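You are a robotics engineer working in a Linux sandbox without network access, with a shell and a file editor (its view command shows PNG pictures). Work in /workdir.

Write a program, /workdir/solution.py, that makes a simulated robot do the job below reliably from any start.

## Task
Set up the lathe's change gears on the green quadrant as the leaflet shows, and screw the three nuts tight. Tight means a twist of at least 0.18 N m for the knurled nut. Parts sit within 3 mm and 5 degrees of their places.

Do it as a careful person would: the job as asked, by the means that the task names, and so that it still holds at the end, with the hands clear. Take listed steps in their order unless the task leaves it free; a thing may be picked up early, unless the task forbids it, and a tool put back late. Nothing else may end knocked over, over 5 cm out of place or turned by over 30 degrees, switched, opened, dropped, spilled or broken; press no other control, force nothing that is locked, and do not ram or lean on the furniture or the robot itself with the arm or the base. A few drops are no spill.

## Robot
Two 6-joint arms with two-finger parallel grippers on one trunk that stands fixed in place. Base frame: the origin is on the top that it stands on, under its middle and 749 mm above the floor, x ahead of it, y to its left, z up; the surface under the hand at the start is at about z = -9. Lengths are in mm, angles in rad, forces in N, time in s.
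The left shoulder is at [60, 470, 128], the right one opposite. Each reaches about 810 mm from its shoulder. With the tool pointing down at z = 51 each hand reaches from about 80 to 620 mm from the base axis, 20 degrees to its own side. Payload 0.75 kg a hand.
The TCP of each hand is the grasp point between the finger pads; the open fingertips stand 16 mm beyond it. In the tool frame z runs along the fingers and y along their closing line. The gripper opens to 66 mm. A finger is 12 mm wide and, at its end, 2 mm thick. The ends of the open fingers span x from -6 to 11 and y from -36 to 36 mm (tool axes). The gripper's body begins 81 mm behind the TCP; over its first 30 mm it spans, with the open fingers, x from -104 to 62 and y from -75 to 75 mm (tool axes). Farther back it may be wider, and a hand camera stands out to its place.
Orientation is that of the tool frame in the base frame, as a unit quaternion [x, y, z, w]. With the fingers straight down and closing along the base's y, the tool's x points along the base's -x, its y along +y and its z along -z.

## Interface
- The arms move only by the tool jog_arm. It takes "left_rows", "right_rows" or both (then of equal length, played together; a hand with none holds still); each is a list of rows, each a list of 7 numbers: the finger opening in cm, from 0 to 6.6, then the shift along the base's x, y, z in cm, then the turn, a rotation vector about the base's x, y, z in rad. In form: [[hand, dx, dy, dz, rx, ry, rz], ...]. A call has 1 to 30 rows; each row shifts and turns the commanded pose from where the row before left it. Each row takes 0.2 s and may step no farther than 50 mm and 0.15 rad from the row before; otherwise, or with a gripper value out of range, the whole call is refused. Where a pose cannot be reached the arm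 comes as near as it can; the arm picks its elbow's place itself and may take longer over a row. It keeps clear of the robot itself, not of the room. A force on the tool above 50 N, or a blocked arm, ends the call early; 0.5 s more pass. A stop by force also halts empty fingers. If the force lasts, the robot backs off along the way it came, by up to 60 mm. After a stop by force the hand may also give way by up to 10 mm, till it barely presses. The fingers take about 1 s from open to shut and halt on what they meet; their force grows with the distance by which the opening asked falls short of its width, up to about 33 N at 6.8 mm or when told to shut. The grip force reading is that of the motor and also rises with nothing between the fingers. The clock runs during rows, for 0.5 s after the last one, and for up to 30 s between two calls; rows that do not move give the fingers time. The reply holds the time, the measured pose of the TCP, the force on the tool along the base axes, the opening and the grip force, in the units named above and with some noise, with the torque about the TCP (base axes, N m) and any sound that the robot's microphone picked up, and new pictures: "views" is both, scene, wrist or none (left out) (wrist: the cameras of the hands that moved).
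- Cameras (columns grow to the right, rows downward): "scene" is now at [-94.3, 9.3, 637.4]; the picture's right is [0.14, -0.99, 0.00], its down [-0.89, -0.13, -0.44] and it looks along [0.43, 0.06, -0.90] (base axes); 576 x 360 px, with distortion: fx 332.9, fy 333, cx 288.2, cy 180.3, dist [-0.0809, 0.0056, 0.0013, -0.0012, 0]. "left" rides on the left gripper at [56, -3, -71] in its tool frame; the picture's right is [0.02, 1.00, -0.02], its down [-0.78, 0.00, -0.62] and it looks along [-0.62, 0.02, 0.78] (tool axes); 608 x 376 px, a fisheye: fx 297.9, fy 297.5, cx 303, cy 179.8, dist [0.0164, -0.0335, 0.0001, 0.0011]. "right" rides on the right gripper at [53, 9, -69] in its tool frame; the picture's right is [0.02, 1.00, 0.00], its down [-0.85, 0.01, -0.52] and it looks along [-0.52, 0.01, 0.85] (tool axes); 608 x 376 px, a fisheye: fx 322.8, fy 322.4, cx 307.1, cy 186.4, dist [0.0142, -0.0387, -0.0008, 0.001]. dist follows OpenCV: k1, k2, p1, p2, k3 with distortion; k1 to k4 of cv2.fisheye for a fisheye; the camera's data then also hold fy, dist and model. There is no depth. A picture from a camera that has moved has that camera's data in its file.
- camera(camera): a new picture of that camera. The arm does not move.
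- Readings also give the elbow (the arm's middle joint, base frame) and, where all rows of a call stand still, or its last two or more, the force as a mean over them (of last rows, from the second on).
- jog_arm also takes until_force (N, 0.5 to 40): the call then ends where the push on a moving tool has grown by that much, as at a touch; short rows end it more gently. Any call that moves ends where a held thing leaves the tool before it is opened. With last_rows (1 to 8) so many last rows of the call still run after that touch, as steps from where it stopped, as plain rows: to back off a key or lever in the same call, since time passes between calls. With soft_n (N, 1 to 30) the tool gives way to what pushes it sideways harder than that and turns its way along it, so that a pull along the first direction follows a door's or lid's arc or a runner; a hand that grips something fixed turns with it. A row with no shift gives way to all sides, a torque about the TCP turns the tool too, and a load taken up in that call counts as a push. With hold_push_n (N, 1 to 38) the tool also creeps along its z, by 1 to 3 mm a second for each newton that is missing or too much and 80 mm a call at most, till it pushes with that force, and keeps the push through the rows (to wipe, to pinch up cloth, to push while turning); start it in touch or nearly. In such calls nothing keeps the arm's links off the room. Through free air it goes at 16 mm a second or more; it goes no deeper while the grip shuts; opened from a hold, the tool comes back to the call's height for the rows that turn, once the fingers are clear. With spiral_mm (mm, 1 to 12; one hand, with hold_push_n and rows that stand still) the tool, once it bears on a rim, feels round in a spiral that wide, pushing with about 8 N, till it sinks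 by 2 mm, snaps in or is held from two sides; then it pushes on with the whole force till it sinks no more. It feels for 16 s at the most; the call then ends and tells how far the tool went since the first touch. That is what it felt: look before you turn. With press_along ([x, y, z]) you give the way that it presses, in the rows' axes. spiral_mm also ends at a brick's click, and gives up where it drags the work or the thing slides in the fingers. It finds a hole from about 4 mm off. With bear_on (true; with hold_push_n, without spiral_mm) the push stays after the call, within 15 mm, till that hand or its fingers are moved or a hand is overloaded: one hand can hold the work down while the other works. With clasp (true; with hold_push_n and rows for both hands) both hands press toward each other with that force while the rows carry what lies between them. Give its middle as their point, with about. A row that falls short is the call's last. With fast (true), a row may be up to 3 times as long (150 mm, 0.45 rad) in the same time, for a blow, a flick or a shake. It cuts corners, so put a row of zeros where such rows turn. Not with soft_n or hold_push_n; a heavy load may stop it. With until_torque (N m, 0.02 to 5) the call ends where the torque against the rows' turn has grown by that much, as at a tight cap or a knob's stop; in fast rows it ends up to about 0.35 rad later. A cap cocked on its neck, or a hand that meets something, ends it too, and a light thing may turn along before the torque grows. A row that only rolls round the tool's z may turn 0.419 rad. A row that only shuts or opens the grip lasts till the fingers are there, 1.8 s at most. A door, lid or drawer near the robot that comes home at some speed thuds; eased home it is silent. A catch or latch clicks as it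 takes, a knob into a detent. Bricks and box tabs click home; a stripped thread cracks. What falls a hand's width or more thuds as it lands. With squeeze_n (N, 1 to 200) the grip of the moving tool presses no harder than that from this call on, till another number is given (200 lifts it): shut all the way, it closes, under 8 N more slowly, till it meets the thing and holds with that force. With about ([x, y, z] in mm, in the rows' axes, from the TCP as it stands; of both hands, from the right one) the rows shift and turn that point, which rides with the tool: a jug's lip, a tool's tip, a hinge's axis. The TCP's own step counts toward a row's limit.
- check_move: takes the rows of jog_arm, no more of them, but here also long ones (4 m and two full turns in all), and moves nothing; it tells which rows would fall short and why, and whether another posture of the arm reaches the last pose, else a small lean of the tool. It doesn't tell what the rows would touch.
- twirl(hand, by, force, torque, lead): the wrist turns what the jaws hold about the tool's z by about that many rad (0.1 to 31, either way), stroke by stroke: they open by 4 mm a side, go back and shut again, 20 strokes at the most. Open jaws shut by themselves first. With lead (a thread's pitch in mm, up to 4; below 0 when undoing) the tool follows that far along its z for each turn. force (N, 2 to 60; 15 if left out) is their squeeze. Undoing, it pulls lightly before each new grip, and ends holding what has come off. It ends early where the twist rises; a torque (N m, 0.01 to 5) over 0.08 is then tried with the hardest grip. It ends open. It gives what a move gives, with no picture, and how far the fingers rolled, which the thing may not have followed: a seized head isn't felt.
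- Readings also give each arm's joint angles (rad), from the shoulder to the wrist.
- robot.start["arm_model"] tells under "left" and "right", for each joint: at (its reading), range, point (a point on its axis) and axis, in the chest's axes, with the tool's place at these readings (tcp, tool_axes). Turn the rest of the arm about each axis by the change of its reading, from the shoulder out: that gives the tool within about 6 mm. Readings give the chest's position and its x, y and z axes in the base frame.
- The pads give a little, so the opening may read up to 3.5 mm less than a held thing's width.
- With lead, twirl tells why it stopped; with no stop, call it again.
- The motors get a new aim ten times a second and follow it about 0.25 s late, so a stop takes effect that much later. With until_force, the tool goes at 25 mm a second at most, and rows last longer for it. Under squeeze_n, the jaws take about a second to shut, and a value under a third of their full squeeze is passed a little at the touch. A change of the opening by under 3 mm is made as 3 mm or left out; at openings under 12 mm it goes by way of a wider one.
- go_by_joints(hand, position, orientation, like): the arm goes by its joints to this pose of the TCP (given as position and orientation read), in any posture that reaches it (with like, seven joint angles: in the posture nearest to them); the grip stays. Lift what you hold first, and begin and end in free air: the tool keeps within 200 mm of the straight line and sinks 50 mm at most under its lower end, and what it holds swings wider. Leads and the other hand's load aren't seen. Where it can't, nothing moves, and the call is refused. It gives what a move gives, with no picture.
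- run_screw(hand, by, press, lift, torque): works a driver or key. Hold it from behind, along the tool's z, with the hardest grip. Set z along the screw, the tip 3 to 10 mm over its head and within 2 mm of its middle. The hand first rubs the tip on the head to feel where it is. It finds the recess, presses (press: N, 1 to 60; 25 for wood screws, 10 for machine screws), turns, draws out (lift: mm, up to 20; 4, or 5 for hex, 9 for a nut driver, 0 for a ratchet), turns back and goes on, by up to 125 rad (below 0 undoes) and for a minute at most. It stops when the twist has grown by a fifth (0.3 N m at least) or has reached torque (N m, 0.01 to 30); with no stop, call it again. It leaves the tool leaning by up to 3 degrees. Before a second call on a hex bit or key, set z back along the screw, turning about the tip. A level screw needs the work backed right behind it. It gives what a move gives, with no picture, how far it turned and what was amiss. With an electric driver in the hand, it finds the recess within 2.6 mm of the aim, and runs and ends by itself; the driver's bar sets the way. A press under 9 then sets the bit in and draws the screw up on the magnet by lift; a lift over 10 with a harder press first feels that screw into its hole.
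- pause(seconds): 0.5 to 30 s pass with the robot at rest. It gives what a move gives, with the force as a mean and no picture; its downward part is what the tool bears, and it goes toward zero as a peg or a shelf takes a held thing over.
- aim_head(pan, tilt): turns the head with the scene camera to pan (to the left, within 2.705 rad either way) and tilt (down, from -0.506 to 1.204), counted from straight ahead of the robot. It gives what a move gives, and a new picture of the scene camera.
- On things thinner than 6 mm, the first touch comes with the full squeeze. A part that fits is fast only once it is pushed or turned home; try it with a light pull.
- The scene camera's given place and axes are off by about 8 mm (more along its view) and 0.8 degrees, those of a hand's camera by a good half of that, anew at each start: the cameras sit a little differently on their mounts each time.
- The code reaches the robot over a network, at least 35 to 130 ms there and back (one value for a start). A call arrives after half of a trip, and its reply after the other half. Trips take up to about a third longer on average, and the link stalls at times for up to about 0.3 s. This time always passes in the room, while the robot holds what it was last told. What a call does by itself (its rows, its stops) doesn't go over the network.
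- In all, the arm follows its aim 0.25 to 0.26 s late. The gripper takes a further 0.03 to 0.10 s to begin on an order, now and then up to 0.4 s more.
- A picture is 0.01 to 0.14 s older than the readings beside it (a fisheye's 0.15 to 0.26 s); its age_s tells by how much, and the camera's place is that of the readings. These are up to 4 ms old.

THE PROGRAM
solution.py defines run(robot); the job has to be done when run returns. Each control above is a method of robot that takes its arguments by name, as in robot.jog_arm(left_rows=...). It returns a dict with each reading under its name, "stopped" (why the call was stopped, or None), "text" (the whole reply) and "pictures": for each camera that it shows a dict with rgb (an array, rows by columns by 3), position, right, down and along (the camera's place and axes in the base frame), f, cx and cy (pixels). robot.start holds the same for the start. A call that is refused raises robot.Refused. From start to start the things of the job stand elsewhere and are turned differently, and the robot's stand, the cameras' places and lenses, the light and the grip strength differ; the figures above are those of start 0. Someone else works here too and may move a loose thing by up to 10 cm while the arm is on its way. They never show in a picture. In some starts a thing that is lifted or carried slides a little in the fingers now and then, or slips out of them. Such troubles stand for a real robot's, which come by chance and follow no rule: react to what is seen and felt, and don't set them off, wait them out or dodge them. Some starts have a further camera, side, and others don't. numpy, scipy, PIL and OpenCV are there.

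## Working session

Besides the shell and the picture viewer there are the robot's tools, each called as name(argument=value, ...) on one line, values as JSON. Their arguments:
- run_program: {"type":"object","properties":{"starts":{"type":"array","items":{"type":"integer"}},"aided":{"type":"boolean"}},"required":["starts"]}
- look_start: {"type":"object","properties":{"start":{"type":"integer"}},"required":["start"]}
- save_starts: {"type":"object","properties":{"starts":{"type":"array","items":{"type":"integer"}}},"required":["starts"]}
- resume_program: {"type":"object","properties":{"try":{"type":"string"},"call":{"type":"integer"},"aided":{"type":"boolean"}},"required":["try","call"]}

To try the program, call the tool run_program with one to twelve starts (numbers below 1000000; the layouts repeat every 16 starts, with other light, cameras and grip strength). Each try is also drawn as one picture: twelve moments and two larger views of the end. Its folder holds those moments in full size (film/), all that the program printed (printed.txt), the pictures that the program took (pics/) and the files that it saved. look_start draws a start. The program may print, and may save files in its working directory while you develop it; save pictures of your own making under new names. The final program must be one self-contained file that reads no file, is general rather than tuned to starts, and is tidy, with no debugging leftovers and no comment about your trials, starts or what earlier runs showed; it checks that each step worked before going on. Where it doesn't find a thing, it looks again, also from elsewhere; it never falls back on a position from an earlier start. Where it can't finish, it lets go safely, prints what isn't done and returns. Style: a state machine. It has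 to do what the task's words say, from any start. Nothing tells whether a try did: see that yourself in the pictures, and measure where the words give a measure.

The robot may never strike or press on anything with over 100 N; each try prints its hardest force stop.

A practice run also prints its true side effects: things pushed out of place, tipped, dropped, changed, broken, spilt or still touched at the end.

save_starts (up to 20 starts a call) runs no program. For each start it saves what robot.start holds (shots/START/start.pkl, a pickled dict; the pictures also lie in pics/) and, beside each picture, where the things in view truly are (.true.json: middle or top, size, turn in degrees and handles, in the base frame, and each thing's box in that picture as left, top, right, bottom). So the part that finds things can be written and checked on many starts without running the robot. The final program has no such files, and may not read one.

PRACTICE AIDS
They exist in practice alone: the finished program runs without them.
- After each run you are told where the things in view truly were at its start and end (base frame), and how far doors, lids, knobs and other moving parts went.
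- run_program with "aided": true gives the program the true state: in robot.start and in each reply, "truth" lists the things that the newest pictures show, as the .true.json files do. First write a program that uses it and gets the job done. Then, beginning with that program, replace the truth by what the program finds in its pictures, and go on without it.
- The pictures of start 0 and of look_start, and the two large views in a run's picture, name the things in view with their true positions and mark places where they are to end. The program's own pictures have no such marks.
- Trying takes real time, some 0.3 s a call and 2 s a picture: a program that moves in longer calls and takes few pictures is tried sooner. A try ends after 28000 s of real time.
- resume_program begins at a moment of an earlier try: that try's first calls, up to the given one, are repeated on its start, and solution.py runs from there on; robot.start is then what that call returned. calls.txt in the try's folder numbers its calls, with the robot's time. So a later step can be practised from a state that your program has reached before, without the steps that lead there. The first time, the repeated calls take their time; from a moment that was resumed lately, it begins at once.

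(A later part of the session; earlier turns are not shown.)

```bash
cd /workdir && cat src/k_job.py
```

```text
# ---------------------------------------------------------------- the job

class Step(NamedTuple):
    """A part, its stud counted from the middle one, its height over the plate, and the gear it meshes with."""
    kind: Kind
    stud: int
    level: float
    mate: Kind = None

    def __str__(self):
        return f"{self.kind.name} on the {('first', 'middle', 'last')[self.stud + 1]} stud"


# The leaflet's steps. The first stud is the one by the red dot.
LEAFLET = (Step(BUSH, -1, 0), Step(BUSH, 0, 0), Step(BUSH, 1, 0),
           Step(IRON, 0, 4), Step(STEEL, -1, 4, IRON), Step(COLLAR, 1, 4),
           Step(BRASS, 0, 14), Step(FIBRE, 1, 14, BRASS), Step(COLLAR, -1, 14),
           Step(BAR, 0, 24), Step(NUT, -1, 32), Step(NUT, 0, 32), Step(NUT, 1, 32))
KINDS = tuple(dict.fromkeys(step.kind for step in LEAFLET))
TIGHT = 0.18

# Views that calibrate an arm, as for the left one: the point looked at (None for the quadrant),
# the hand's yaw from the arm's direction, the camera's distance, and the hand's pitch and roll.
CALIBRATION_VIEWS = (((330, 260), -0.5, 260, 0.1, 0.2), ((240, 220), 1.1, 250, 0.3, 0),
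                     ((140, 200), 0.1, 240, -0.15, -0.25), ((250, 170), -1.4, 230, 0.3, 0),
                     (None, -1.1, 200, 0, 0.25), (None, -0.4, 175, 0, 0), (None, 0, 220, -0.3, 0),
                     (None, 0.3, 180, 0.15, -0.3), (None, 1.1, 185, 0, 0), ((270, 130), 2.2, 230, 0.2, 0))


class State(Enum):
    PREPARE = "prepare"
    CALIBRATE = "calibrate"
    SURVEY = "survey"
    APPROACH = "approach"
    GRASP = "grasp"
    SET_DOWN = "set_down"
    CARRY = "carry"
    THREAD = "thread"
    PRESS = "press"
    SCREW = "screw"
    INSPECT = "inspect"
    RECOVER = "recover"
    FINISH = "finish"


class Job:
    """The state machine. Each state is a method that returns the next state."""

    def __init__(self, robot):
        self.robot = robot
        self.arms = [Arm(robot, hand) for hand in ("left", "right")]
        self.steps, self.fitted = list(LEAFLET), {}
        self.bench, self.scene_pose, self.quadrant, self.room = -5.0, None, None, None
        self.arm, self.part, self.grip, self.seat = self.arms[0], None, None, None
        self.setbacks, self.tried = 0, []

    def run(self):
        state = State.PREPARE
        while state:
            say(self, state)  #D
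            try:
                state = getattr(self, state.value)()
            except (Setback, self.robot.Refused) as trouble:
                print(f"{state.value}: {trouble}")
                self.setbacks += 1
                state = State.RECOVER if self.setbacks < 4 else State.FINISH

    @property
    def step(self):
        return self.steps[0]

    @property
    def scale(self):
        return self.quadrant.scale

    @property
    def target(self):
        return self.quadrant.point(self.step.stud, self.step.level)

    def height_of(self, level):
        """How far a level on the stud lies above the present step's seat."""
        return (level - self.step.level) * self.scale

    # ---- getting to know the bench

    def park(self, arm):
        pose = frame(DOWN, [280, 470 * arm.side, 260])
        if length(arm.pose[:3, 3] - pose[:3, 3]) > 45:
            if self.room:
                self.room.rise(arm)
            arm.go(*(self.room and self.room.route(arm, pose) or [arm.solve(pose)]))
            arm.anchor()

    def scene(self):
        shot = Shot(self.robot.camera(camera="scene")["pictures"]["scene"])
        if self.scene_pose is not None:
            shot.pose = self.scene_pose
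        return shot

    def view(self, arm, point, yaw, distance, pitch=0.0, roll=0.0):
        """A picture of a point from about this direction, or None if there is no room for the hand."""
        out = arm.outward(point)
        turn = facing(out + yaw * arm.side, pitch, roll * arm.side)
        pose = frame(turn, point - turn @ (arm.mount[:3, 3] + distance * np.array([-0.37, 0, 0.93])) + 6 * UP)
        poses = [self.room.above(shifted(pose, -back * spokes(way)))
                 for back in range(0, 120, 15) for way in (out, 0, np.pi)[:3 if back else 1]]
        clear = self.room.clearance(poses, arm.opening)
        try:
            _, aims = self.room.choose([Option(k, arm, pose) for k, pose in enumerate(poses) if clear[k] > 20])
        except Setback:
            return None
        arm.go(*aims)
        return arm.look()

    def prepare(self):
        for arm in self.arms:
            self.park(arm)
        self.robot.aim_head(pan=0, tilt=1.15)
        return State.CALIBRATE

    def calibrate(self):
        scene, shots, close = self.scene(), [], []
        near = Quadrant.spot(scene, self.bench)
        self.room = Room(Overview(scene, self.bench), Spot(near, 100, None))
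        for self.arm in self.arms:
            for place, yaw, *rest in CALIBRATION_VIEWS:
                point = np.array([place[0], place[1] * self.arm.side, 0.0]) if place else near + 10 * UP
                shot = self.view(self.arm, point, yaw + 0.15 * self.setbacks, *rest)
                shots += [shot] if shot else []
                close += [shot] if shot and not place else []
            self.park(self.arm)
        dump("cal", scene, shots)  #D
        calibration = Calibration(self.arms, scene, shots, self.bench)
        agreed = calibration.solve()
        print("  agreed", agreed, "bench %.1f" % calibration.bench)  #D
        for arm in self.arms:
            if sum(shot.arm is arm and count >= 8 for shot, count in zip(shots, agreed)) < 5:
                raise Setback(f"the {arm.hand} hand's pictures do not agree")
        self.bench, self.scene_pose = calibration.bench, scene.pose
        self.quadrant = Quadrant(close, Quadrant.spot(scene, self.bench), self.bench)
        print("  quadrant", self.quadrant.pose[:3, 3], "%.3f %.3f" % (self.quadrant.yaw, self.scale))  #D
        return State.SURVEY

    def survey(self):
        for arm in self.arms:
            self.park(arm)
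        overview = Overview(self.scene(), self.bench)
        self.room = Room(overview, self.quadrant, overview.spots(self.quadrant))
        return State.APPROACH

    # ---- fetching a part

    def fitters(self):
        """The arms that can work at the present stud, each with how awkward that is for it."""
        stretches = {arm: arm.stretch(self.target) for arm in self.arms}
        limit = max(555, min(stretches.values()))
        return {arm: ((stretch - 470) / 100) ** 2 for arm, stretch in stretches.items() if stretch <= limit}

    def grasp_options(self, spot, opening):
        kind = self.step.kind
        part = Part(kind, self.scale, flat_frame(*spot.place, spot.yaw))
        unlike = spot.unlike(kind, self.scale)
        doubt = 3 * max(unlike - 2.5, 0) + 3 * (unlike - min(spot.unlike(other, self.scale) for other in KINDS))
        costs, poses = zip(*part.holds())
        for arm in self.arms:
            for option in self.room.options(arm, poses, opening, spot):
                cost = option.cost + doubt + max(costs[option.purpose], self.fitters().get(arm, 3))
                for pose in self.tried:
                    if length(pose[:2, 3] - option.pose[:2, 3]) < 18:
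                        cost += 1.5 + np.cos(hand_yaw(pose) - hand_yaw(option.pose))
                yield option._replace(cost=cost, purpose=(spot, part))

    def approach(self):
        kind = self.step.kind
        opening = min(kind.grip * self.scale + 18, Arm.OPEN)
        spots = [spot for spot in self.room.spots if spot.unlike(kind, self.scale) < 6]
        for arm in self.arms:
            arm.opening = opening
        option = self.room.travel([option for spot in spots for option in self.grasp_options(spot, opening)])
        self.arm, (spot, self.part) = option.arm, option.purpose
        self.grip = inverse(option.pose) @ self.part.footing
        self.tried.append(option.pose)
        self.arm.reach(shifted(option.pose, 42 * UP))
        shot = self.arm.look()
        sure = self.part.locate(shot, 16, np.arange(-0.1, 0.11, 0.05) if kind is BAR else (0,))
        keep("seen", shot, self.part, "%s cost %.1f unlike %.1f sure %.2f" % (self.arm.hand, option.cost, spot.unlike(kind, self.scale), sure), self.part.place[:2], self.part.place[:2] - spot.place[:2])  #D
        if sure < 0.42:
            raise Setback(f"no {kind.name} lies where one seemed to")
        self.room.spots = [other for other in self.room.spots if other is not spot]
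        return State.GRASP

    def holding(self):
        return self.arm.opening == 0 and abs(self.arm.width - self.step.kind.grip * self.scale + 1) < 2.5

    def grasp(self):
        arm, part = self.arm, self.part
        goal = part.footing @ inverse(self.grip)
        arm.settle(shifted(goal, (part.height + 6) * UP), (1.2, 4, 0.02))
        arm.settle(goal, (0.8, 0.8, 0.012))
        arm.spread(0)
        if not self.holding():
            raise Setback(f"the fingers did not shut on the {part.kind.name}")
        across = arm.pose[:3, 1] * (1, 1, 0)
        part.pose = expected = shifted(part.pose, across * ((arm.pose[:3, 3] - part.place) @ across))
        shot = arm.look()
        sure = part.locate(shot, 3)
        keep("shut", shot, part, "w %.1f sure %.2f" % (arm.width - part.kind.grip * self.scale, sure), (part.place - expected[:3, 3]) @ arm.pose[:3, :3], difference(goal, arm.pose) * S6)  #D
        if sure < 0.25 or length(part.place - expected[:3, 3]) > 3:
            part.pose = expected
        square = length(self.grip[:2, 3]) < 5 and self.grip[2, 2] < -0.999
        self.grip = inverse(arm.pose) @ part.pose
        self.room.rise(arm)
        return State.CARRY if square and arm in self.fitters() else State.SET_DOWN

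    def set_down(self):
        """Puts the part where an arm that reaches the stud can take it squarely."""
        arm, room = self.arm, self.room
        places = Chart((130, -300), (400, 301), self.bench, 15).points.reshape(-1, 3).astype(float)
        spare = np.minimum(room.distance(places + 5 * UP) - self.part.kind.radius * self.scale,
                           room.distance(places + 150 * UP) - 45)
        stretch = np.min([fitter.stretch(places) for fitter in self.fitters()], axis=0)
        costs = np.maximum(45 - spare, 0) / 8 + length(places - arm.pose[:3, 3]) / 400
        costs += sum(((value - 430) / 130) ** 4 for value in (stretch, arm.stretch(places)))
        best = [k for k in np.argsort(costs) if spare[k] > 10][:12]
        poses = [flat_frame(*places[k], yaw) @ inverse(self.grip) for k in best for yaw in turn_of(12)]
        goal = room.travel([option._replace(cost=option.cost + costs[best[option.purpose // 12]])
                            for option in room.options(arm, poses, arm.width + 12)]).pose
        arm.reach(shifted(goal, 25 * UP))
        arm.settle(shifted(goal, 12 * UP), (2, 3, 0.015))
        height = arm.lower(goal, 7, -1.5)
        print("  put", goal[:2, 3], "%.1f" % height, arm.force)  #D
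        arm.relax()
        arm.spread(arm.width + 16)
        return State.SURVEY

    # ---- fitting it

    def carry(self):
        arm, part, step = self.arm, self.part, self.step
        yaws = [self.quadrant.yaw, self.quadrant.yaw + np.pi]
        if step.kind is NUT:
            yaws = [arm.outward(self.target) + 2.2]
        seats = [flat_frame(*self.target, self.fitting_yaw(yaw - hand_yaw(inverse(self.grip)))) for yaw in yaws]
        option = self.room.travel([Option(abs(wrapped(yaw - arm.outward(self.target))), arm, seat @ inverse(self.grip), seat)
                                   for yaw, seat in zip(yaws, seats)])
        self.seat = option.purpose
        arm.settle(shifted(option.pose, (self.height_of(Quadrant.STUD) + 14) * UP), (2, 3, 0.02))
        if not self.holding():
            raise Setback(f"the {part.kind.name} is no longer in the hand")
        shot = arm.look()
        part.pose = arm.pose @ self.grip
        sure = part.locate(shot, 6)
        slid = difference(inverse(arm.pose) @ part.pose, self.grip)
        keep("hover", shot, part, "sure %.2f" % sure, slid * S6, "stretch %.0f" % arm.stretch(self.target))  #D
        return State.SET_DOWN if length(slid[:3]) > 1.5 and sure > 0.3 else State.THREAD

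    def fitting_yaw(self, yaw):
        """The yaw nearest to this one at which the part goes on: along the studs, or tooth in gap."""
        kind, mate = self.step.kind, self.fitted.get(self.step.mate)
        if kind is BAR:
            return yaw + wrapped(self.quadrant.yaw - yaw, np.pi)
        if mate:
            toward = bearing(self.target - mate.place)
            meshing = toward + np.pi + (np.pi - mate.kind.teeth * (mate.yaw - toward)) / kind.teeth
            return yaw + wrapped(meshing - yaw, 2 * np.pi / kind.teeth)
        return yaw

    def thread(self):
        """Lowers the part over its stud, rocking it wherever it catches."""
        arm, kind = self.arm, self.step.kind
        goal, push = self.seat @ inverse(self.grip), 15 if kind.push_fit else 8
        entered = self.height_of(BUSH.height) - 2.5 if kind.push_fit else 2
        arm.settle(shifted(goal, (self.height_of(Quadrant.STUD) + 4) * UP))
        height = arm.lower(goal, push)
        print("  lowered %.1f of %.1f" % (height, entered), difference(goal, arm.pose)[:2], arm.force)  #D
        if kind is NUT:
            return State.SCREW
        for sway in (0, 0.012, 0.024, 0.036):
            if height > entered:
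                arm.wiggle(sway, 0.03 if kind is BAR else 0.15)
                height = arm.lower(goal, push)
                print("  wiggled %.1f" % height, difference(goal, arm.pose)[:2], arm.force)  #D
        arm.relax()
        if height > entered + 1:
            raise Setback(f"the {kind.name} does not go on")
        arm.spread(arm.width + 10)
        return State.PRESS if kind.push_fit else State.INSPECT

    def press_top(self, start, opening, push):
        """Pushes on the part's top face with the fingertips; returns how far it stands above its seat."""
        arm, turn = self.arm, facing(hand_yaw(self.arm.pose))
        top = frame(turn, self.target + (self.part.height + 16) * UP - 2.5 * turn[:, 0])
        arm.settle(shifted(top, (start + 4) * UP), (1.5, 2, 0.02))
        arm.spread(opening * self.scale)
        arm.settle(shifted(top, (start + 2.5) * UP), (0.6, 2, 0.012))
        height = arm.lower(top, push)
        if height > 1.5:
            arm.wiggle(0, 0.15)
            height = arm.lower(top, push)
        print("  pressed %.1f" % height, difference(top, arm.pose)[:2], arm.force)  #D
        arm.relax()
        return height

    def press(self):
        kind = self.step.kind
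        if abs(self.press_top(self.height_of(BUSH.height), 18.4 if kind is COLLAR else 21, 38)) > 1.5:
            raise Setback(f"the {kind.name} is not home")
        return State.INSPECT

    def over_nut(self, lift=0.0):
        """The pose in which the hand, turned as it is, holds a nut on the stud."""
        return frame(facing(hand_yaw(self.arm.pose)), self.target + (16 + 7 * self.scale + lift) * UP)

    def stroke(self):
        """Turns the nut as far as the wrist goes; returns the twist at which it stood fast, if it did."""
        arm, twists = self.arm, []
        while arm.spin * arm.joints[5] < 2.4 and len(twists) < 7:
            goal = self.over_nut()
            push = 5 if arm.pose[2, 3] > goal[2, 3] - 3 and not twists else 0
            arm.steer(goal, push, 0.1 * push, 0.12 if twists else 0.5)
            twist = arm.reply[f"{arm.hand}_ft_torque"][2]
            twists = twists + [twist] if twist > 0.14 else []
        print("  stroke", difference(goal, arm.pose)[:3], arm.force, twists)  #D
        return np.median(twists) if len(twists) >= 7 else 0.0

    def screw(self):
        arm = self.arm
        for _ in range(12):
            twist = self.stroke()
            arm.relax()
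            arm.spread(arm.width + 10)
            if twist >= TIGHT + 0.02:
                return State.INSPECT
            arm.reach(self.over_nut(21))
            arm.correct(roll=-2.6 - arm.spin * arm.joints[5])
            arm.settle(self.over_nut(19), (1.5, 3, 0.02))
            arm.settle(self.over_nut(), (0.8, 1, 0.012))
            arm.spread(0)
            if not self.holding():
                raise Setback("the nut is not on its stud")
        raise Setback("the nut does not get tight")

    def inspect(self):
        self.room.rise(self.arm)
        shot = self.arm.look()
        self.part.pose = self.seat
        sure = self.part.locate(shot, 2)
        keep("after", shot, self.part, "sure %.2f" % sure, self.part.place - self.target)  #D
        self.fitted[self.steps.pop(0).kind] = self.part
        self.setbacks, self.tried = 0, []
        return State.SURVEY if self.steps else State.FINISH

    # ---- when something has gone wrong, and the end

    def recover(self):
        if self.arm.opening == 0 and not self.holding():
            self.arm.spread(self.arm.width + 16)
        self.room.rise(self.arm)
        self.arm.anchor()
        return State.CALIBRATE if not self.quadrant else State.SET_DOWN if self.holding() else State.SURVEY

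    def finish(self):
        for arm in self.arms:
            self.park(arm)
        for step in self.steps:
            print(f"Not done: {step}")


def run(robot):
    return develop(robot)  #D
    Job(robot).run()
```

```bash
cd /workdir && cat src/a_geometry.py src/b_shot.py src/c_model.py src/d_arm.py
```

```text
from enum import Enum
from functools import cached_property
from typing import NamedTuple

import cv2
import numpy as np
from scipy.ndimage import gaussian_filter1d, map_coordinates
from scipy.spatial.transform import Rotation

# ---------------------------------------------------------------- geometry

UP = np.array([0.0, 0.0, 1.0])
DOWN = np.diag([-1.0, 1.0, -1.0])


def rot(vector):
    return cv2.Rodrigues(np.asarray(vector, float))[0]


def rotvec(matrix):
    return Rotation.from_matrix(matrix).as_rotvec()


def frame(turn=np.eye(3), place=(0, 0, 0)):
    pose = np.eye(4)
    pose[:3, :3] = turn
    pose[:3, 3] = place
    return pose


def flat_frame(x, y, z, yaw):
    return frame(rot([0, 0, yaw]), [x, y, z])


def axes_frame(axes, place):
    u, _, v = np.linalg.svd(np.array(axes, float).T)
    return frame(u @ v, place)


def inverse(pose):
    return frame(pose[:3, :3].T, -pose[:3, :3].T @ pose[:3, 3])


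def carry(pose, points):
    return np.asarray(points) @ pose[:3, :3].T + pose[:3, 3]


def shifted(pose, by):
    return frame(pose[:3, :3], pose[:3, 3] + by)


def at_height(pose, z):
    return shifted(pose, (z - pose[2, 3]) * UP)


def difference(goal, pose):
    """Shift and turn, in base axes, that take pose to goal."""
    return np.r_[goal[:3, 3] - pose[:3, 3], rotvec(goal[:3, :3] @ pose[:3, :3].T)]


def nudged(pose, by):
    return frame(rot(by[3:]) @ pose[:3, :3], pose[:3, 3] + by[:3])


def facing(yaw, pitch=0.0, roll=0.0):
    """Fingers down, with the hand's camera looking toward yaw."""
    return rot([0, 0, yaw]) @ rot([0, pitch, 0]) @ rot([roll, 0, 0]) @ DOWN


def bearing(vector):
    return float(np.arctan2(vector[1], vector[0]))


def hand_yaw(pose):
    return bearing(pose[:3, 1]) - np.pi / 2


def wrapped(angle, period=2 * np.pi):
    return (angle + period / 2) % period - period / 2


def length(vectors):
    return np.linalg.norm(vectors, axis=-1)


def unit(vectors):
    return vectors / np.maximum(length(vectors), 1e-9)[..., None]


def spokes(angles):
    angles = np.asarray(angles, float)
    return np.stack([np.cos(angles), np.sin(angles), np.zeros_like(angles)], -1)


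def turn_of(count):
    return np.arange(count) * 2 * np.pi / count


def blurred(image, sigma):
    return cv2.GaussianBlur(image, (0, 0), sigma)


def disc(radius):
    return cv2.getStructuringElement(cv2.MORPH_ELLIPSE, (2 * radius + 1, 2 * radius + 1))


def peak_offset(three):
    """Where a parabola through three samples peaks, counted from the middle one."""
    before, middle, after = three
    return np.clip(0.5 * (before - after) / np.minimum(before - 2 * middle + after, -1e-9), -1, 1)


class Setback(Exception):
    """A step did not work out; the state machine decides how to go on."""


# ---------------------------------------------------------------- pictures

# Cross-sections of a finger in tool axes: z, least and greatest x, thickness.
FINGER = ((15, -1, 9, 2.5), (-16, -6, 15, 19), (-36, -9, 21, 42), (-70, -15, 24, 75))


class Shot:
    """A picture with its lens and the pose of its camera."""

    def __init__(self, picture, arm=None):
        self.rgb = np.ascontiguousarray(picture["rgb"])
        self.focal = np.array([picture["f"], picture.get("fy", picture["f"])], float)
        self.centre = np.array([picture["cx"], picture["cy"]], float)
        self.dist = np.r_[picture.get("dist", []), np.zeros(5)][:5]
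        self.fisheye = picture.get("model") == "fisheye"
        self.told = axes_frame([picture[k] for k in ("right", "down", "along")], picture["position"])
        self.pose = self.told
        self.arm = arm
        self.log = np.log(self.rgb.astype(np.float32) + 10)
        if arm:
            self.joints, self.width = arm.joints, arm.width
            self.pose = arm.camera_pose(self)

    @property
    def eye(self):
        return self.pose[:3, 3]

    def project(self, points, widest=1.0):
        x, y, z = np.moveaxis(carry(inverse(self.pose), points), -1, 0)
        k = self.dist
        if self.fisheye:
            r = np.maximum(np.hypot(x, y), 1e-9)
            angle = np.arctan2(r, z)
            gain = angle * np.polyval([*k[3::-1], 1], angle ** 2) / r
            a, b, outside = x * gain, y * gain, angle > widest
        else:
            x, y = x / np.maximum(z, 1e-3), y / np.maximum(z, 1e-3)
            a, b = self.bent(x, y)
            outside = x * x + y * y > 2.6
        pixels = np.stack([a, b], -1) * self.focal + self.centre
        return np.where(outside[..., None], -1e4, pixels)

    def bent(self, x, y):
        k, r2 = self.dist, x * x + y * y
        gain = 1 + r2 * (k[0] + r2 * (k[1] + r2 * k[4]))
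        return (x * gain + 2 * k[2] * x * y + k[3] * (r2 + 2 * x * x),
                y * gain + 2 * k[3] * x * y + k[2] * (r2 + 2 * y * y))

    def shows(self, pixels, margin=2):
        size = np.array(self.rgb.shape[1::-1])
        return ((pixels >= margin) & (pixels <= size - 1 - margin)).all(-1)

    @staticmethod
    def read(image, pixels):
        """The image's values at a grid of pixels."""
        pixels = np.asarray(pixels, np.float32)
        return cv2.remap(image, pixels, None, cv2.INTER_LINEAR, borderMode=cv2.BORDER_REPLICATE)

    def hues(self, sigma):
        """Red against green, green against blue and brightness, all as logarithms."""
        r, g, b = np.moveaxis(blurred(self.log, sigma), -1, 0)
        return np.dstack([r - g, g - b, (r + g + b) / 3])

    def tool(self):
        """The hand's pose at this picture."""
        return self.pose @ inverse(self.arm.mount @ self.arm.seat())

    @cached_property
    def colours(self):
        """The picture, lightly smoothed, with the fingers' cover as a fourth channel."""
        return np.dstack([blurred(self.rgb.astype(np.float32), 0.6), self.fingers.astype(np.float32)])

    @cached_property
    def fingers(self):
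        """Where the fingers cover the picture."""
        cover = np.zeros(self.rgb.shape[:2], np.uint8)
        for side in (-1, 1) if self.arm else ():
            slices = [[(x, side * (self.width / 2 + y), z) for x in (back, front) for y in (0.4, thickness)]
                      for z, back, front, thickness in FINGER]
            for ends in zip(slices, slices[1:]):
                corners = self.project(carry(self.tool(), np.linspace(*ends, 5)), widest=1.4)
                for piece in strokes(corners).reshape(-1, 8, 2):
                    cv2.fillConvexPoly(cover, cv2.convexHull(np.int32(np.round(piece[piece[:, 0] > -1e3]))), 1)
        return cv2.dilate(cover, disc(3)) > 0


class Chart:
    """A level grid in the base frame: columns run along x, rows along y."""

    def __init__(self, low, high, z, step):
        self.low, self.z, self.step = np.array(low, float), z, step
        x, y = np.meshgrid(np.arange(low[0], high[0], step), np.arange(low[1], high[1], step))
        self.points = np.dstack([x, y, np.full(x.shape, z)]).astype(np.float32)

    def place(self, cells):
        xy = self.low + np.asarray(cells) * self.step
        return np.concatenate([xy, np.full(xy.shape[:-1] + (1,), self.z)], -1)

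    def draw(self, shot, image):
        """The image seen from straight above, and where the picture covers the grid."""
        pixels = shot.project(self.points)
        return shot.read(image, pixels), shot.shows(pixels)


# ---------------------------------------------------------------- arm model

class ArmModel:
    """An arm's kinematics, and the errors by which the true hand differs from the read one."""

    MOVING = [0, 1, 3, 4, 5, 6]
    # How large the errors may be: joint zeros, bending under gravity, the camera's seat.
    SPREAD = np.r_[0.015, 0.01, 0.01, 0.05, 0.04, 0.08, 0.006, 0.008, 0.004, 0.004,
                   5, 5, 8, 0.006, 0.006, 0.006]
    LEAST_ELBOW = 0.3

    def __init__(self, start, hand):
        model, chest = start["arm_model"][hand], np.array(start["chest position"])
        self.zero = np.array(model["at"])[self.MOVING]
        self.limits = np.array(model["range"])[self.MOVING]
        self.points = np.array(model["point"])[self.MOVING] + chest
        self.axes = unit(np.array(model["axis"])[self.MOVING])
        self.tool = axes_frame(model["tool_axes"], np.array(model["tcp"]) + chest)
        self.shoulder = self.points[1]
        self.side = float(np.sign(self.shoulder[1]))
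        self.spin = np.sign(self.axes[5] @ self.tool[:3, 2])
        self.mount = inverse(self.tool) @ Shot(start["pictures"][hand]).told
        self.errors = np.zeros(len(self.SPREAD))

    def chain(self, joints):
        pose, points, axes = np.eye(4), [], []
        for point, axis, angle in zip(self.points, self.axes, joints - self.zero):
            points.append(carry(pose, point))
            axes.append(pose[:3, :3] @ axis)
            turn = rot(axis * angle)
            pose = pose @ frame(turn, point - turn @ point)
        return pose @ self.tool, np.array(points), np.array(axes)

    def read_pose(self, joints):
        return self.chain(joints)[0]

    def jacobian(self, joints):
        pose, points, axes = self.chain(joints)
        return np.vstack([np.cross(axes, pose[:3, 3] - points).T, axes.T])

    def true_pose(self, joints):
        pose, points, axes = self.chain(joints)
        arms = np.array([points[4], points[4], pose[:3, 3], pose[:3, 3]]) - points[1:5]
        levers = (arms[:, 0] * axes[1:5, 1] - arms[:, 1] * axes[1:5, 0]) / 300
        return self.read_pose(joints + self.errors[:6] + np.r_[0, levers * self.errors[6:10], 0])

    def seat(self):
        return frame(rot(self.errors[13:]), self.errors[10:13])

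    def camera_pose(self, shot):
        return self.true_pose(shot.joints) @ inverse(self.read_pose(shot.joints)) @ shot.told @ self.seat()

    def outward(self, place):
        return bearing(place[:2] - self.shoulder[:2])

    def stretch(self, place):
        return length(np.asarray(place)[..., :2] - self.shoulder[:2])

    def solve(self, goal, near=None):
        """Joint readings at which the hand truly has this pose, or None if it is out of reach."""
        if near is None:
            out = self.outward(goal[:3, 3])
            near = [-self.side * out, 0.2, 1.5, 0, 1.3, self.side * wrapped(hand_yaw(goal) - out)]
        joints, weight = np.array(near, float), np.repeat([1.0, 200.0], 3)
        for _ in range(40):
            miss = difference(goal, self.true_pose(joints)) * weight
            if np.abs(miss).max() < 0.02:
                inside = (joints > self.limits[:, 0] + 0.05) & (joints < self.limits[:, 1] - 0.05)
                return joints if inside.all() and joints[2] > self.LEAST_ELBOW else None
            slope = self.jacobian(joints + self.errors[:6]) * weight[:, None]
            step = np.linalg.solve(slope.T @ slope + 10 * np.eye(6), slope.T @ miss)
            joints += step * min(1, 0.3 / np.abs(step).max())
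            joints[2] = max(joints[2], self.LEAST_ELBOW - 0.05)
        return None


# ---------------------------------------------------------------- moving an arm

class Arm(ArmModel):
    """Moves one arm. Its aim, the commanded joint angles, runs ahead of the soft joints."""

    OPEN = 66.0
    # How far the aim has to lead each joint before friction lets it move.
    SLACK = np.array([0.004, 0.009, 0.004, 0.001, 0.001, 0.003])
    STIFFNESS = np.array([68, 175, 220, 45, 70, 10]) * 1000.0
    # Feedback on the hand's shifts and turns, counted along the arm, across it and upward.
    GAIN = np.array([0.55, 0.55, 0.55, 0.35, 0.35, 0.6])
    NEGLIGIBLE = np.array([0.15, 0.5, 0.4, 0.006, 0.003, 0.005])

    def __init__(self, robot, hand):
        super().__init__(robot.start, hand)
        self.robot, self.hand, self.opening = robot, hand, self.OPEN
        self.note(robot.start)
        self.aim = self.joints
        self.way = np.zeros(6)

    def note(self, reply):
        """Takes in a reply; the finely read position sharpens the rounded joint angles."""
        joints = np.array(reply[f"{self.hand}_joint angles"])[self.MOVING]
        slope, miss = self.jacobian(joints)[:3], reply[f"{self.hand}_position"] - self.read_pose(joints)[:3, 3]
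        self.joints = joints + slope.T @ np.linalg.solve(slope @ slope.T + 3000 * np.eye(3), miss)
        self.width = reply[f"{self.hand}_gripper_width"]
        self.force = np.array(reply.get(f"{self.hand}_mean force", reply[f"{self.hand}_force"]))
        self.reply = reply
        return reply

    @property
    def pose(self):
        return self.true_pose(self.joints)

    def rows(self, poses):
        steps = [difference(b, a) / (10, 10, 10, 1, 1, 1) for a, b in zip([self.read_pose(self.aim), *poses], poses)]
        return {f"{self.hand}_rows": [[self.opening / 10, *map(float, step)] for step in steps]}

    def path(self, aims, pace, pose_at=None):
        """Poses on straight lines from aim to aim, easing in and out."""
        pose_at, poses = pose_at or self.read_pose, []
        for first, last in zip([self.aim, *aims], aims):
            start, end = (pose_at(aim)[:3, 3] for aim in (first, last))
            count = int(max(length(end - start), 250 * np.abs(last - first)[[0, 3, 4, 5]].sum()) / pace) + 1
            for share in (1 - np.cos(np.linspace(0, np.pi, count + 1)[1:])) / 2:
                poses.append(frame(pose_at(first + share * (last - first))[:3, :3], start + share * (end - start)))
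        return poses

    def allowed(self, aims):
        """Whether the robot would follow these aims without meeting itself."""
        return "would fall short" not in self.robot.check_move(**self.rows(self.path(aims, 220)[:30]))["text"]

    def play(self, *aims, rest=0, pace=20, **options):
        """Leads the aim through these joint angles, then stands still for some rows."""
        aim = aims[-1] if aims else self.aim
        (name, rows), = self.rows(self.path(aims, pace) + [self.read_pose(aim)] * rest).items()
        self.aim = aim
        while rows:
            batch, rows = rows[:30], rows[30:]
            reply = self.note(self.robot.jog_arm(**{name: batch}, **({} if rows else options)))
            trace(self)  #D
            if reply["stopped"] or any("out of reach" in key for key in reply):
                self.aim = self.joints
                raise Setback(f"the {self.hand} arm was stopped: {reply['stopped'] or 'out of reach'}")
        return reply

    def anchor(self):
        """Makes the aim known again by giving it outright. The hand has to be in free air."""
        pose = self.read_pose(self.joints)
        self.aim = self.joints
        self.note(self.robot.go_by_joints(hand=self.hand, position=pose[:3, 3].tolist(),
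                                          orientation=Rotation.from_matrix(pose[:3, :3]).as_quat().tolist()))

    def go(self, *aims):
        """Moves through these joint angles without feedback."""
        self.way = np.sign(aims[-1] - [self.joints, *aims][-2])
        self.play(*aims)

    def lead(self, step, pace=10):
        """Changes the aim so that the joints move by this much."""
        way = np.where(np.abs(step) > 0.0008, np.sign(step), self.way)
        aim, self.way = self.aim + step + (way - self.way) * self.SLACK * (not self.touching), way
        self.play(aim, pace=pace)

    def reach(self, goal):
        """Goes straight to a pose nearby."""
        joints = self.solve(goal, self.joints)
        if joints is None:
            raise Setback(f"the {self.hand} arm cannot reach there")
        self.lead(joints - self.joints, pace=12)

    def correct(self, move=np.zeros(6), relief=np.zeros(3), roll=0.0):
        """Moves the hand a little, takes some of the force off it, and rolls it about its axis."""
        slope = self.jacobian(self.joints + self.errors[:6])
        step = np.linalg.solve(slope, move) + slope[:3].T @ relief / self.STIFFNESS
        step[5] += self.spin * roll
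        self.lead(step, 20 if roll else 10)

    @property
    def touching(self):
        return self.force[2] > 4.5

    def steer(self, goal, push=None, sink=1.5, roll=0.0):
        """One step of feedback toward a pose. With push, the hand sinks instead of keeping the
        pose's height, and once it touches it presses straight down with that force."""
        axes = np.kron(np.eye(2), rot(self.outward(goal[:3, 3]) * UP))
        miss, relief = difference(goal, self.pose) @ axes, np.zeros(3)
        move = axes @ (miss * (np.abs(miss) > self.NEGLIGIBLE) * self.GAIN)
        if push is not None:
            relief[:2] = 0.4 * unit(self.force[:2]) * np.clip(length(self.force[:2]) - 4, 0, 6) * self.touching
            move[2] = -np.clip(0.3 * (push - self.force[2]), 0, 0.7) if self.touching else -sink
            relief[2] = np.clip(0.5 * (self.force[2] - push), -3, 10) * self.touching
        self.correct(move, relief, roll)

    def settle(self, goal, within=(0.6, 1.2, 0.012), steps=14):
        """Steers till the hand is near a pose: sideways, in height and in its turn."""
        for _ in range(steps):
            miss = difference(goal, self.pose)
            if np.less([length(miss[:2]), abs(miss[2]), length(miss[3:])], within).all():
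                return True
            if self.force[2] > 16 or length(self.force) > 28:
                raise Setback(f"the {self.hand} hand met something")
            self.steer(goal)
        return False

    def lower(self, goal, push, floor=-4.0):
        """Sinks toward a pose till something bears the push; returns the height left above the pose."""
        still = 0
        for _ in range(90):
            before = self.pose[2, 3]
            self.steer(goal, push)
            height = self.pose[2, 3] - goal[2, 3]
            still = 0 if before - self.pose[2, 3] > 0.25 else still + (self.force[2] > push - 2.5)
            if still >= 3 or height < floor:
                break
        return height

    def relax(self):
        for _ in range(4):
            if self.touching:
                self.correct(relief=0.85 * self.force)

    def wiggle(self, sway, roll):
        """Rocks the wrist round a small spiral while it twists to and fro."""
        beats = np.arange(1, 19)
        radius = sway * np.minimum(beats / 8, 1) * (beats < 18)
        steps = np.zeros((len(beats), 6))
        steps[:, 3:5] = radius[:, None] * spokes(beats * np.pi / 4)[:, :2]
        steps[:, 5] = roll * np.sin(beats * np.pi / 3)
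        self.play(*(self.aim + steps), pace=45)

    def spread(self, opening, **options):
        self.opening = float(np.clip(opening, 0, self.OPEN))
        return self.play(rest=3, **options)

    def look(self):
        return Shot(self.play(rest=1, views="wrist")["pictures"][self.hand], self)
```

```bash
cd /workdir && cat src/f_outline.py src/g_quadrant.py src/h_parts.py
```

```text
# ---------------------------------------------------------------- fitting outlines to pictures

def strokes(points):
    """The short straight pieces of a line through these points."""
    return np.stack([points[:-1], points[1:]], 1)


def arc(centre, radius, middle=0.0, span=2 * np.pi, pace=1.5):
    count = max(int(radius * span / pace), 3)
    return strokes(np.asarray(centre) + radius * spokes(middle + np.linspace(-span, span, count + 1) / 2))


def line(start, end, pace=2.0):
    return strokes(np.linspace(start, end, max(int(length(np.subtract(end, start)) / pace), 1) + 1))


def outline(dark=(), bright=(), edges=()):
    """Joins strokes that run anticlockwise round dark patches, round bright ones and round any.
    Also tells which of the resulting strokes have to be darker on their left."""
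    sided = [*dark, *(pieces[:, ::-1] for pieces in bright)]
    pieces = np.concatenate([*sided, *edges])
    return pieces, np.arange(len(pieces)) < sum(map(len, sided))


def across(shot, pieces):
    """Middles, directions and outward normals of strokes in a picture."""
    pixels = shot.project(pieces)
    along = pixels[..., 1, :] - pixels[..., 0, :]
    return pixels.mean(-2), along, unit(along[..., ::-1] * [-1, 1])


def contrast(inner, outer, sided):
    """How clear an edge between two colours is."""
    step = (outer - inner)[..., :3]
    strength = np.where(sided, np.maximum(step.sum(-1), 0) / 1.7, length(step))
    return strength * (inner[..., 3] + outer[..., 3] < 0.5)


def search_outline(shot, pieces, sided, shifts):
    """The share of an outline that lies on edges of the picture, for each of these shifts."""
    middles, _, normals = across(shot, pieces + shifts[:, None, None])
    inner, outer = (shot.read(shot.colours, middles + side * normals) for side in (-1.5, 1.5))
    level = (inner + outer)[..., :3].mean(-1) + 40
    return (np.tanh(contrast(inner, outer, sided) / (0.25 * level)) * shot.shows(middles)).mean(-1)


def nearest_edges(shot, pieces, sided, reach):
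    """For each stroke the picture's edge near it: its pixel, its normal and how clear it is."""
    middles, along, normals = across(shot, pieces)
    offsets = np.arange(-reach - 1.5, reach + 1.6, 0.5)
    pixels = middles[:, None] + offsets[:, None] * normals[:, None]
    profiles = sum(shot.read(shot.colours, pixels + t * along[:, None]) for t in (-0.33, 0, 0.33)) / 3
    strength = contrast(profiles[:, :-4], profiles[:, 4:], sided[:, None])
    middle = strength[:, 1:-1]
    peaks = middle * ((middle >= strength[:, :-2]) & (middle > strength[:, 2:]))
    peaks *= (strength[:, :-2] > 0) & (strength[:, 2:] > 0)
    best, rows = (np.sqrt(peaks) / (1 + (offsets[3:-3] / reach) ** 2)).argmax(1), np.arange(len(pieces))
    offset = offsets[3 + best] + 0.5 * peak_offset([strength[rows, best + k] for k in range(3)])
    clear = np.clip((peaks[rows, best] - 6) / 20, 0, 1) * shot.shows(middles, 4)
    return middles + offset[:, None] * normals, normals, clear


def fit_outline(shots, shape, guess, spread, reaches=(4, 2, 1.5)):
    """The values near guess with which shape(values, eye) lies best on the pictures' edges,
    and the share of the outline that then does."""
    guess, spread = np.array(guess, float), np.array(spread, float)
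    steps, identity = np.zeros(len(guess)), np.eye(len(guess))
    for reach in reaches:
        misses, slopes, weights = [], [], []
        for shot in shots:
            pieces, sided = shape(guess + steps * spread, shot.eye)
            found, normals, clear = nearest_edges(shot, pieces, sided, reach)
            moved = [shape(guess + (steps + 1e-3 * row) * spread, shot.eye)[0] for row in identity]
            apart = ((shot.project(np.array([pieces, *moved])).mean(2) - found) * normals).sum(-1)
            misses.append(apart[0])
            slopes.append((apart[1:] - apart[0]).T / 1e-3)
            weights.append(clear)
        miss, slope, clear = (np.concatenate(table) for table in (misses, slopes, weights))
        for tolerance in np.geomspace(reach, 0.4 * reach, 4):
            weighted = slope.T * (clear / (1 + (miss / tolerance) ** 2) ** 2 / tolerance ** 2)
            step = -np.linalg.solve(weighted @ slope + identity, weighted @ miss + steps)
            steps, miss = steps + step, miss + slope @ step
    return guess + steps * spread, float(np.mean(np.sqrt(clear) * (np.abs(miss) < 0.7)))


# ---------------------------------------------------------------- the quadrant

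class Quadrant:
    """The green plate. Its frame lies at the foot of the middle stud, x pointing away from the red dot.
    All its lengths, and those of the parts, are nominal ones that are multiplied by its scale."""

    PLATE, STUD, SPACING = 30.0, 41.5, 42.0

    def __init__(self, shots, near, bench):
        middle, yaw = self.rough(shots, near, bench)
        fits = [fit_outline(shots, self.shape, [*middle[:2], bench + self.PLATE * scale, yaw, scale],
                            [4, 4, 2, 0.05, 0.04], (6, 4, 3, 2, 1.5, 1.5)) for scale in (0.93, 1.0, 1.07)]
        values, share = max(fits, key=lambda fit: fit[1])
        if share < 0.5:
            raise Setback("the quadrant was not found")
        self.pose, self.yaw, self.scale = flat_frame(*values[:4]), values[3], values[4]

    @classmethod
    def spot(cls, scene, bench):
        """The middle of the greenest patch that the scene camera sees."""
        chart = Chart((100, -320), (430, 320), bench + cls.PLATE, 2)
        hues = chart.draw(scene, scene.hues(0.5))[0]
        hues -= np.median(hues, axis=(0, 1))
        green = (hues[..., 0] < -0.25) & (hues[..., 1] > -0.3) & (hues[..., 2] < -0.2)
        return chart.points.reshape(-1, 3)[blurred(green.astype(np.float32), 16).argmax()].astype(float)

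    def rough(self, shots, near, bench):
        chart = Chart(near[:2] - 125, near[:2] + 125, bench + self.PLATE, 1.0)
        layers = []
        for shot in shots:
            drawn, known = chart.draw(shot, np.dstack([shot.hues(0.7), shot.colours[..., 3]]))
            layers.append(np.ma.masked_array(drawn[..., :2], np.dstack([~known | (drawn[..., 3] > 0)] * 2)))
        hues = np.ma.median(np.ma.stack(layers), axis=0).filled(0)
        green = (np.abs(hues - np.median(hues[110:140, 110:140], axis=(0, 1))) < (0.12, 0.1)).all(-1)
        green = cv2.morphologyEx(green.astype(np.uint8), cv2.MORPH_OPEN, disc(2))
        contours = cv2.findContours(green, cv2.RETR_EXTERNAL, cv2.CHAIN_APPROX_NONE)[0]
        if not contours:
            raise Setback("the quadrant was not found")
        plate = cv2.fillConvexPoly(0 * green, cv2.convexHull(max(contours, key=cv2.contourArea)), 1) > 0
        middle = chart.points[plate].mean(0, dtype=float)
        away = unit(middle - chart.points[plate][blurred(hues[..., 0], 3)[plate].argmax()])
        return middle + 6 * away, bearing(away)

    def shape(self, values, eye):
        pose, scale = flat_frame(*values[:4]), values[4]
        eye = carry(inverse(pose), eye) / scale
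        narrow, wide = arc([56.6, 0, 0], 20.7, 0, 2.908, 3), arc([-48.3, 0, 0], 32.9, np.pi, 3.375, 3)
        edges = [narrow, wide, line(narrow[-1, 1], wide[0, 0], 4), line(wide[-1, 1], narrow[0, 0], 4),
                 arc([-71, 0, 0], 5.55)]
        for stud in (-1, 0, 1):
            foot = np.array([stud * self.SPACING, 0, 0])
            toward = bearing(eye - foot)
            edges += [arc(foot + self.STUD * UP, 3.8, pace=1), arc(foot, 4.9, toward, 3)]
            for side in (-1.5, 1.5):
                flank = foot + 4.9 * spokes(toward + side)
                edges.append(line(flank, flank + (self.STUD - 3) * UP, 3))
        pieces, sided = outline(edges=edges)
        return carry(pose, pieces * scale), sided

    def distance(self, points):
        """How far points lie from the quadrant and from all that may come onto its studs."""
        top, scale = self.pose[2, 3], self.scale
        return np.min([box_distance(points, self.pose, np.multiply(half, scale), top + height * scale)
                       for half, height in (((86, 43), -16), ((82, 33), 0), ((68, 28), 54))], axis=0)

    def point(self, stud, height=0.0):
        """A point on a stud's axis."""
        return carry(self.pose, self.scale * np.array([stud * self.SPACING, 0, height]))


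# ---------------------------------------------------------------- the parts

class Kind(NamedTuple):
    """A sort of part. Its colour is given in hues, as the difference from the bench's wood."""
    name: str
    radius: float
    height: float
    bore: float
    grip: float
    colour: tuple
    teeth: int = 0

    @property
    def push_fit(self):
        return self.bore > 8


def gear(material, teeth, colour):
    return Kind(f"{material} gear", 0.75 * teeth + 1.4, 10, 8.9, 1.5 * teeth + 2.6, colour, teeth)


BUSH = Kind("bush", 11.8, 24, 5.25, 16, (0.33, 0.65, -0.7))
COLLAR = Kind("collar", 11.9, 10, 8.9, 24, (-0.32, -0.42, -0.5))
NUT = Kind("nut", 12.3, 14, 5.4, 25, (-0.07, -0.11, -0.83))
BAR = Kind("tie bar", 56, 8, 6.25, 22, (-0.1, -0.15, 0))
STEEL = gear("steel", 20, (-0.04, -0.07, -0.4))
BRASS = gear("brass", 24, (0.08, 0.48, -0.4))
FIBRE = gear("fibre", 32, (0.33, 0.24, -0.55))
IRON = gear("iron", 36, (-0.09, -0.17, -0.66))


class Part:
    """A loose part. Its frame lies in the middle of its underside, x along the bar or through a tooth."""

    RESTING = (2, 2, 0.4, 0.002, 0.002, 0.03)

    def __init__(self, kind, scale, pose):
        self.kind, self.scale, self.pose = kind, scale, pose
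        self.height = kind.height * scale

    @property
    def place(self):
        return self.pose[:3, 3]

    @property
    def yaw(self):
        return bearing(self.pose[:3, 0])

    @property
    def footing(self):
        """Its frame without the yaw, where that makes no difference to the fingers."""
        return flat_frame(*self.place, self.yaw if self.kind is BAR else 0)

    def holds(self):
        """Poses in which a hand can take it, with their costs; only the free ones serve to fit it."""
        tip = {BUSH: 8, NUT: 6}.get(self.kind, 2)
        depth = (self.height - tip) / 2
        for pitch in (0, -0.2, 0.2, -0.4, 0.4, -0.6, 0.6):
            pad = (0 if self.kind is NUT and not pitch else 2.5, 0, 16 - depth)
            for along in (0, -22, 22) if self.kind is BAR else (0,):
                for yaw in turn_of(2 if self.kind is BAR else 24):
                    turn = facing(yaw, pitch)
                    hold = frame(turn, (along, 0, tip + depth + 3 * abs(pitch)) - turn @ pad)
                    yield 3 * bool(pitch or along) + 4 * abs(pitch) + abs(along) / 25, self.footing @ hold

    def outline(self, eye, toothed=True):
        """The edges that show from a place, in the part's own frame."""
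        kind, top = self.kind, self.kind.height * UP
        toward = bearing(carry(inverse(self.pose), eye))
        dark, bright, edges = [arc(top, kind.bore, pace=0.8)], [], []
        if kind is BAR:
            ends = [arc(top + 45 * spokes(way), 11, way, np.pi, 2) for way in (0, np.pi)]
            edges = ends + [line(a[-1, 1], b[0, 0]) for a, b in (ends, ends[::-1])]
            dark += [dark[0] + Quadrant.SPACING * spokes(way) for way in (0, np.pi)]
        elif kind is BUSH:
            flanks = 8 * spokes([toward - 1.45, toward + 1.45])
            edges = [line(flank + 4 * UP, flank + 22 * UP) for flank in flanks]
            bright = [arc(top, 7.2), arc(2.8 * UP, kind.radius - 0.3, toward, 3.4)]
            dark.append(arc(0.3 * UP, kind.radius, toward, 2.4))
        elif not kind.teeth:
            edges, bright = [arc(top, kind.radius, toward + np.pi, 3.6)], [arc(top, kind.radius - 0.1, toward, 2.6)]
            dark.append(arc((4.5 if kind is NUT else 0.3) * UP, kind.radius, toward, 2.4))
        elif toothed:
            tooth = top + [[kind.radius - depth, side, 0] for depth, side in
                           ((2.9, -1.25), (1.5, -1.0), (0.1, -0.4), (0.1, 0.4), (1.5, 1.0), (2.9, 1.25))]
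            for angle in turn_of(kind.teeth):
                near = np.cos(angle - toward) > 0.2
                (bright if near else edges).append(strokes(tooth @ rot(angle * UP).T)[[0, 1, 3, 4]])
        pieces, sided = outline(dark, bright, edges)
        return pieces * self.scale, sided

    def face(self, shot, radius):
        """The colours on a ring on the top face, and where they can be seen."""
        ring = radius * spokes(turn_of(240)) + self.kind.height * UP
        pixels = shot.project(carry(self.pose, self.scale * ring))
        colours = shot.read(shot.colours, pixels[None])[0]
        return colours[:, :3], (colours[:, 3] < 0.5) & shot.shows(pixels)

    def find_teeth(self, shot):
        """Turns the frame onto a tooth; returns how plainly the rim has this gear's count of them."""
        rim, seen = self.face(shot, self.kind.radius - 1.7)
        seen &= np.cos(turn_of(240) - bearing(carry(inverse(self.pose), shot.eye))) > 0.1
        if seen.sum() < 40:
            return 0.0
        ripple = rim.mean(1) - gaussian_filter1d(rim.mean(1), 4, mode="wrap")
        ripple /= np.sqrt(gaussian_filter1d(ripple ** 2, 8, mode="wrap") + 2)
        wave = (ripple * np.exp(1j * self.kind.teeth * turn_of(240)))[seen].mean()
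        self.pose = self.pose @ frame(rot(np.angle(wave) / self.kind.teeth * UP))
        return np.sqrt(2) * abs(wave)

    def fit(self, shot, spread=RESTING, pivot=None, reaches=(2.5, 2, 1.5)):
        """Shifts and turns the part about a pivot frame onto its edges; returns the share that fits."""
        pivot = self.pose if pivot is None else pivot
        seat = inverse(pivot) @ self.pose
        pieces, sided = self.outline(shot.eye)
        pixels = shot.project(carry(self.pose, pieces.mean(1)))
        seen = shot.shows(pixels, 4) & (shot.read(shot.colours, pixels[None])[0, :, 3] < 0.5)
        if seen.mean() < 0.4:
            return 0.0

        def posed(values):
            return pivot @ frame(rot(values[3:]), values[:3]) @ seat

        values, share = fit_outline([shot], lambda values, _: (carry(posed(values), pieces[seen]), sided[seen]),
                                    np.zeros(6), spread, reaches)
        self.pose = posed(values)
        return share

    def guesses(self, shot, reach, turns, count=3):
        """The poses in the part's own plane at which its outline best meets the picture's edges."""
        grid = Chart((-reach, -reach), (reach + 0.1, reach + 0.1), 0, 1.0).points
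        pieces, sided = (table[::2] for table in self.outline(shot.eye, toothed=False))
        ranked = []
        for turn in turns:
            pose = self.pose @ frame(rot(turn * UP))
            shifts = grid.reshape(-1, 3) @ pose[:3, :3].T
            score = search_outline(shot, carry(pose, pieces), sided, shifts).astype(np.float32)
            peaks = score == cv2.dilate(score.reshape(grid.shape[:2]), disc(3)).ravel()
            ranked += [(score[k], shifted(pose, shifts[k])) for k in np.flatnonzero(peaks)]
        return [pose for _, pose in sorted(ranked, key=lambda entry: -entry[0])[:count]]

    def locate(self, shot, reach, turns=(0,)):
        """Looks for the part around its pose; returns how sure the find is, from 0 to 1."""
        finds = []
        for self.pose in self.guesses(shot, reach, turns):
            plain = self.find_teeth(shot) if self.kind.teeth else 1
            share = self.fit(shot)
            plain = self.find_teeth(shot) if self.kind.teeth else plain
            finds.append((min(share, plain), self.pose))
        sure, self.pose = max(finds, key=lambda find: find[0])
        return sure
```

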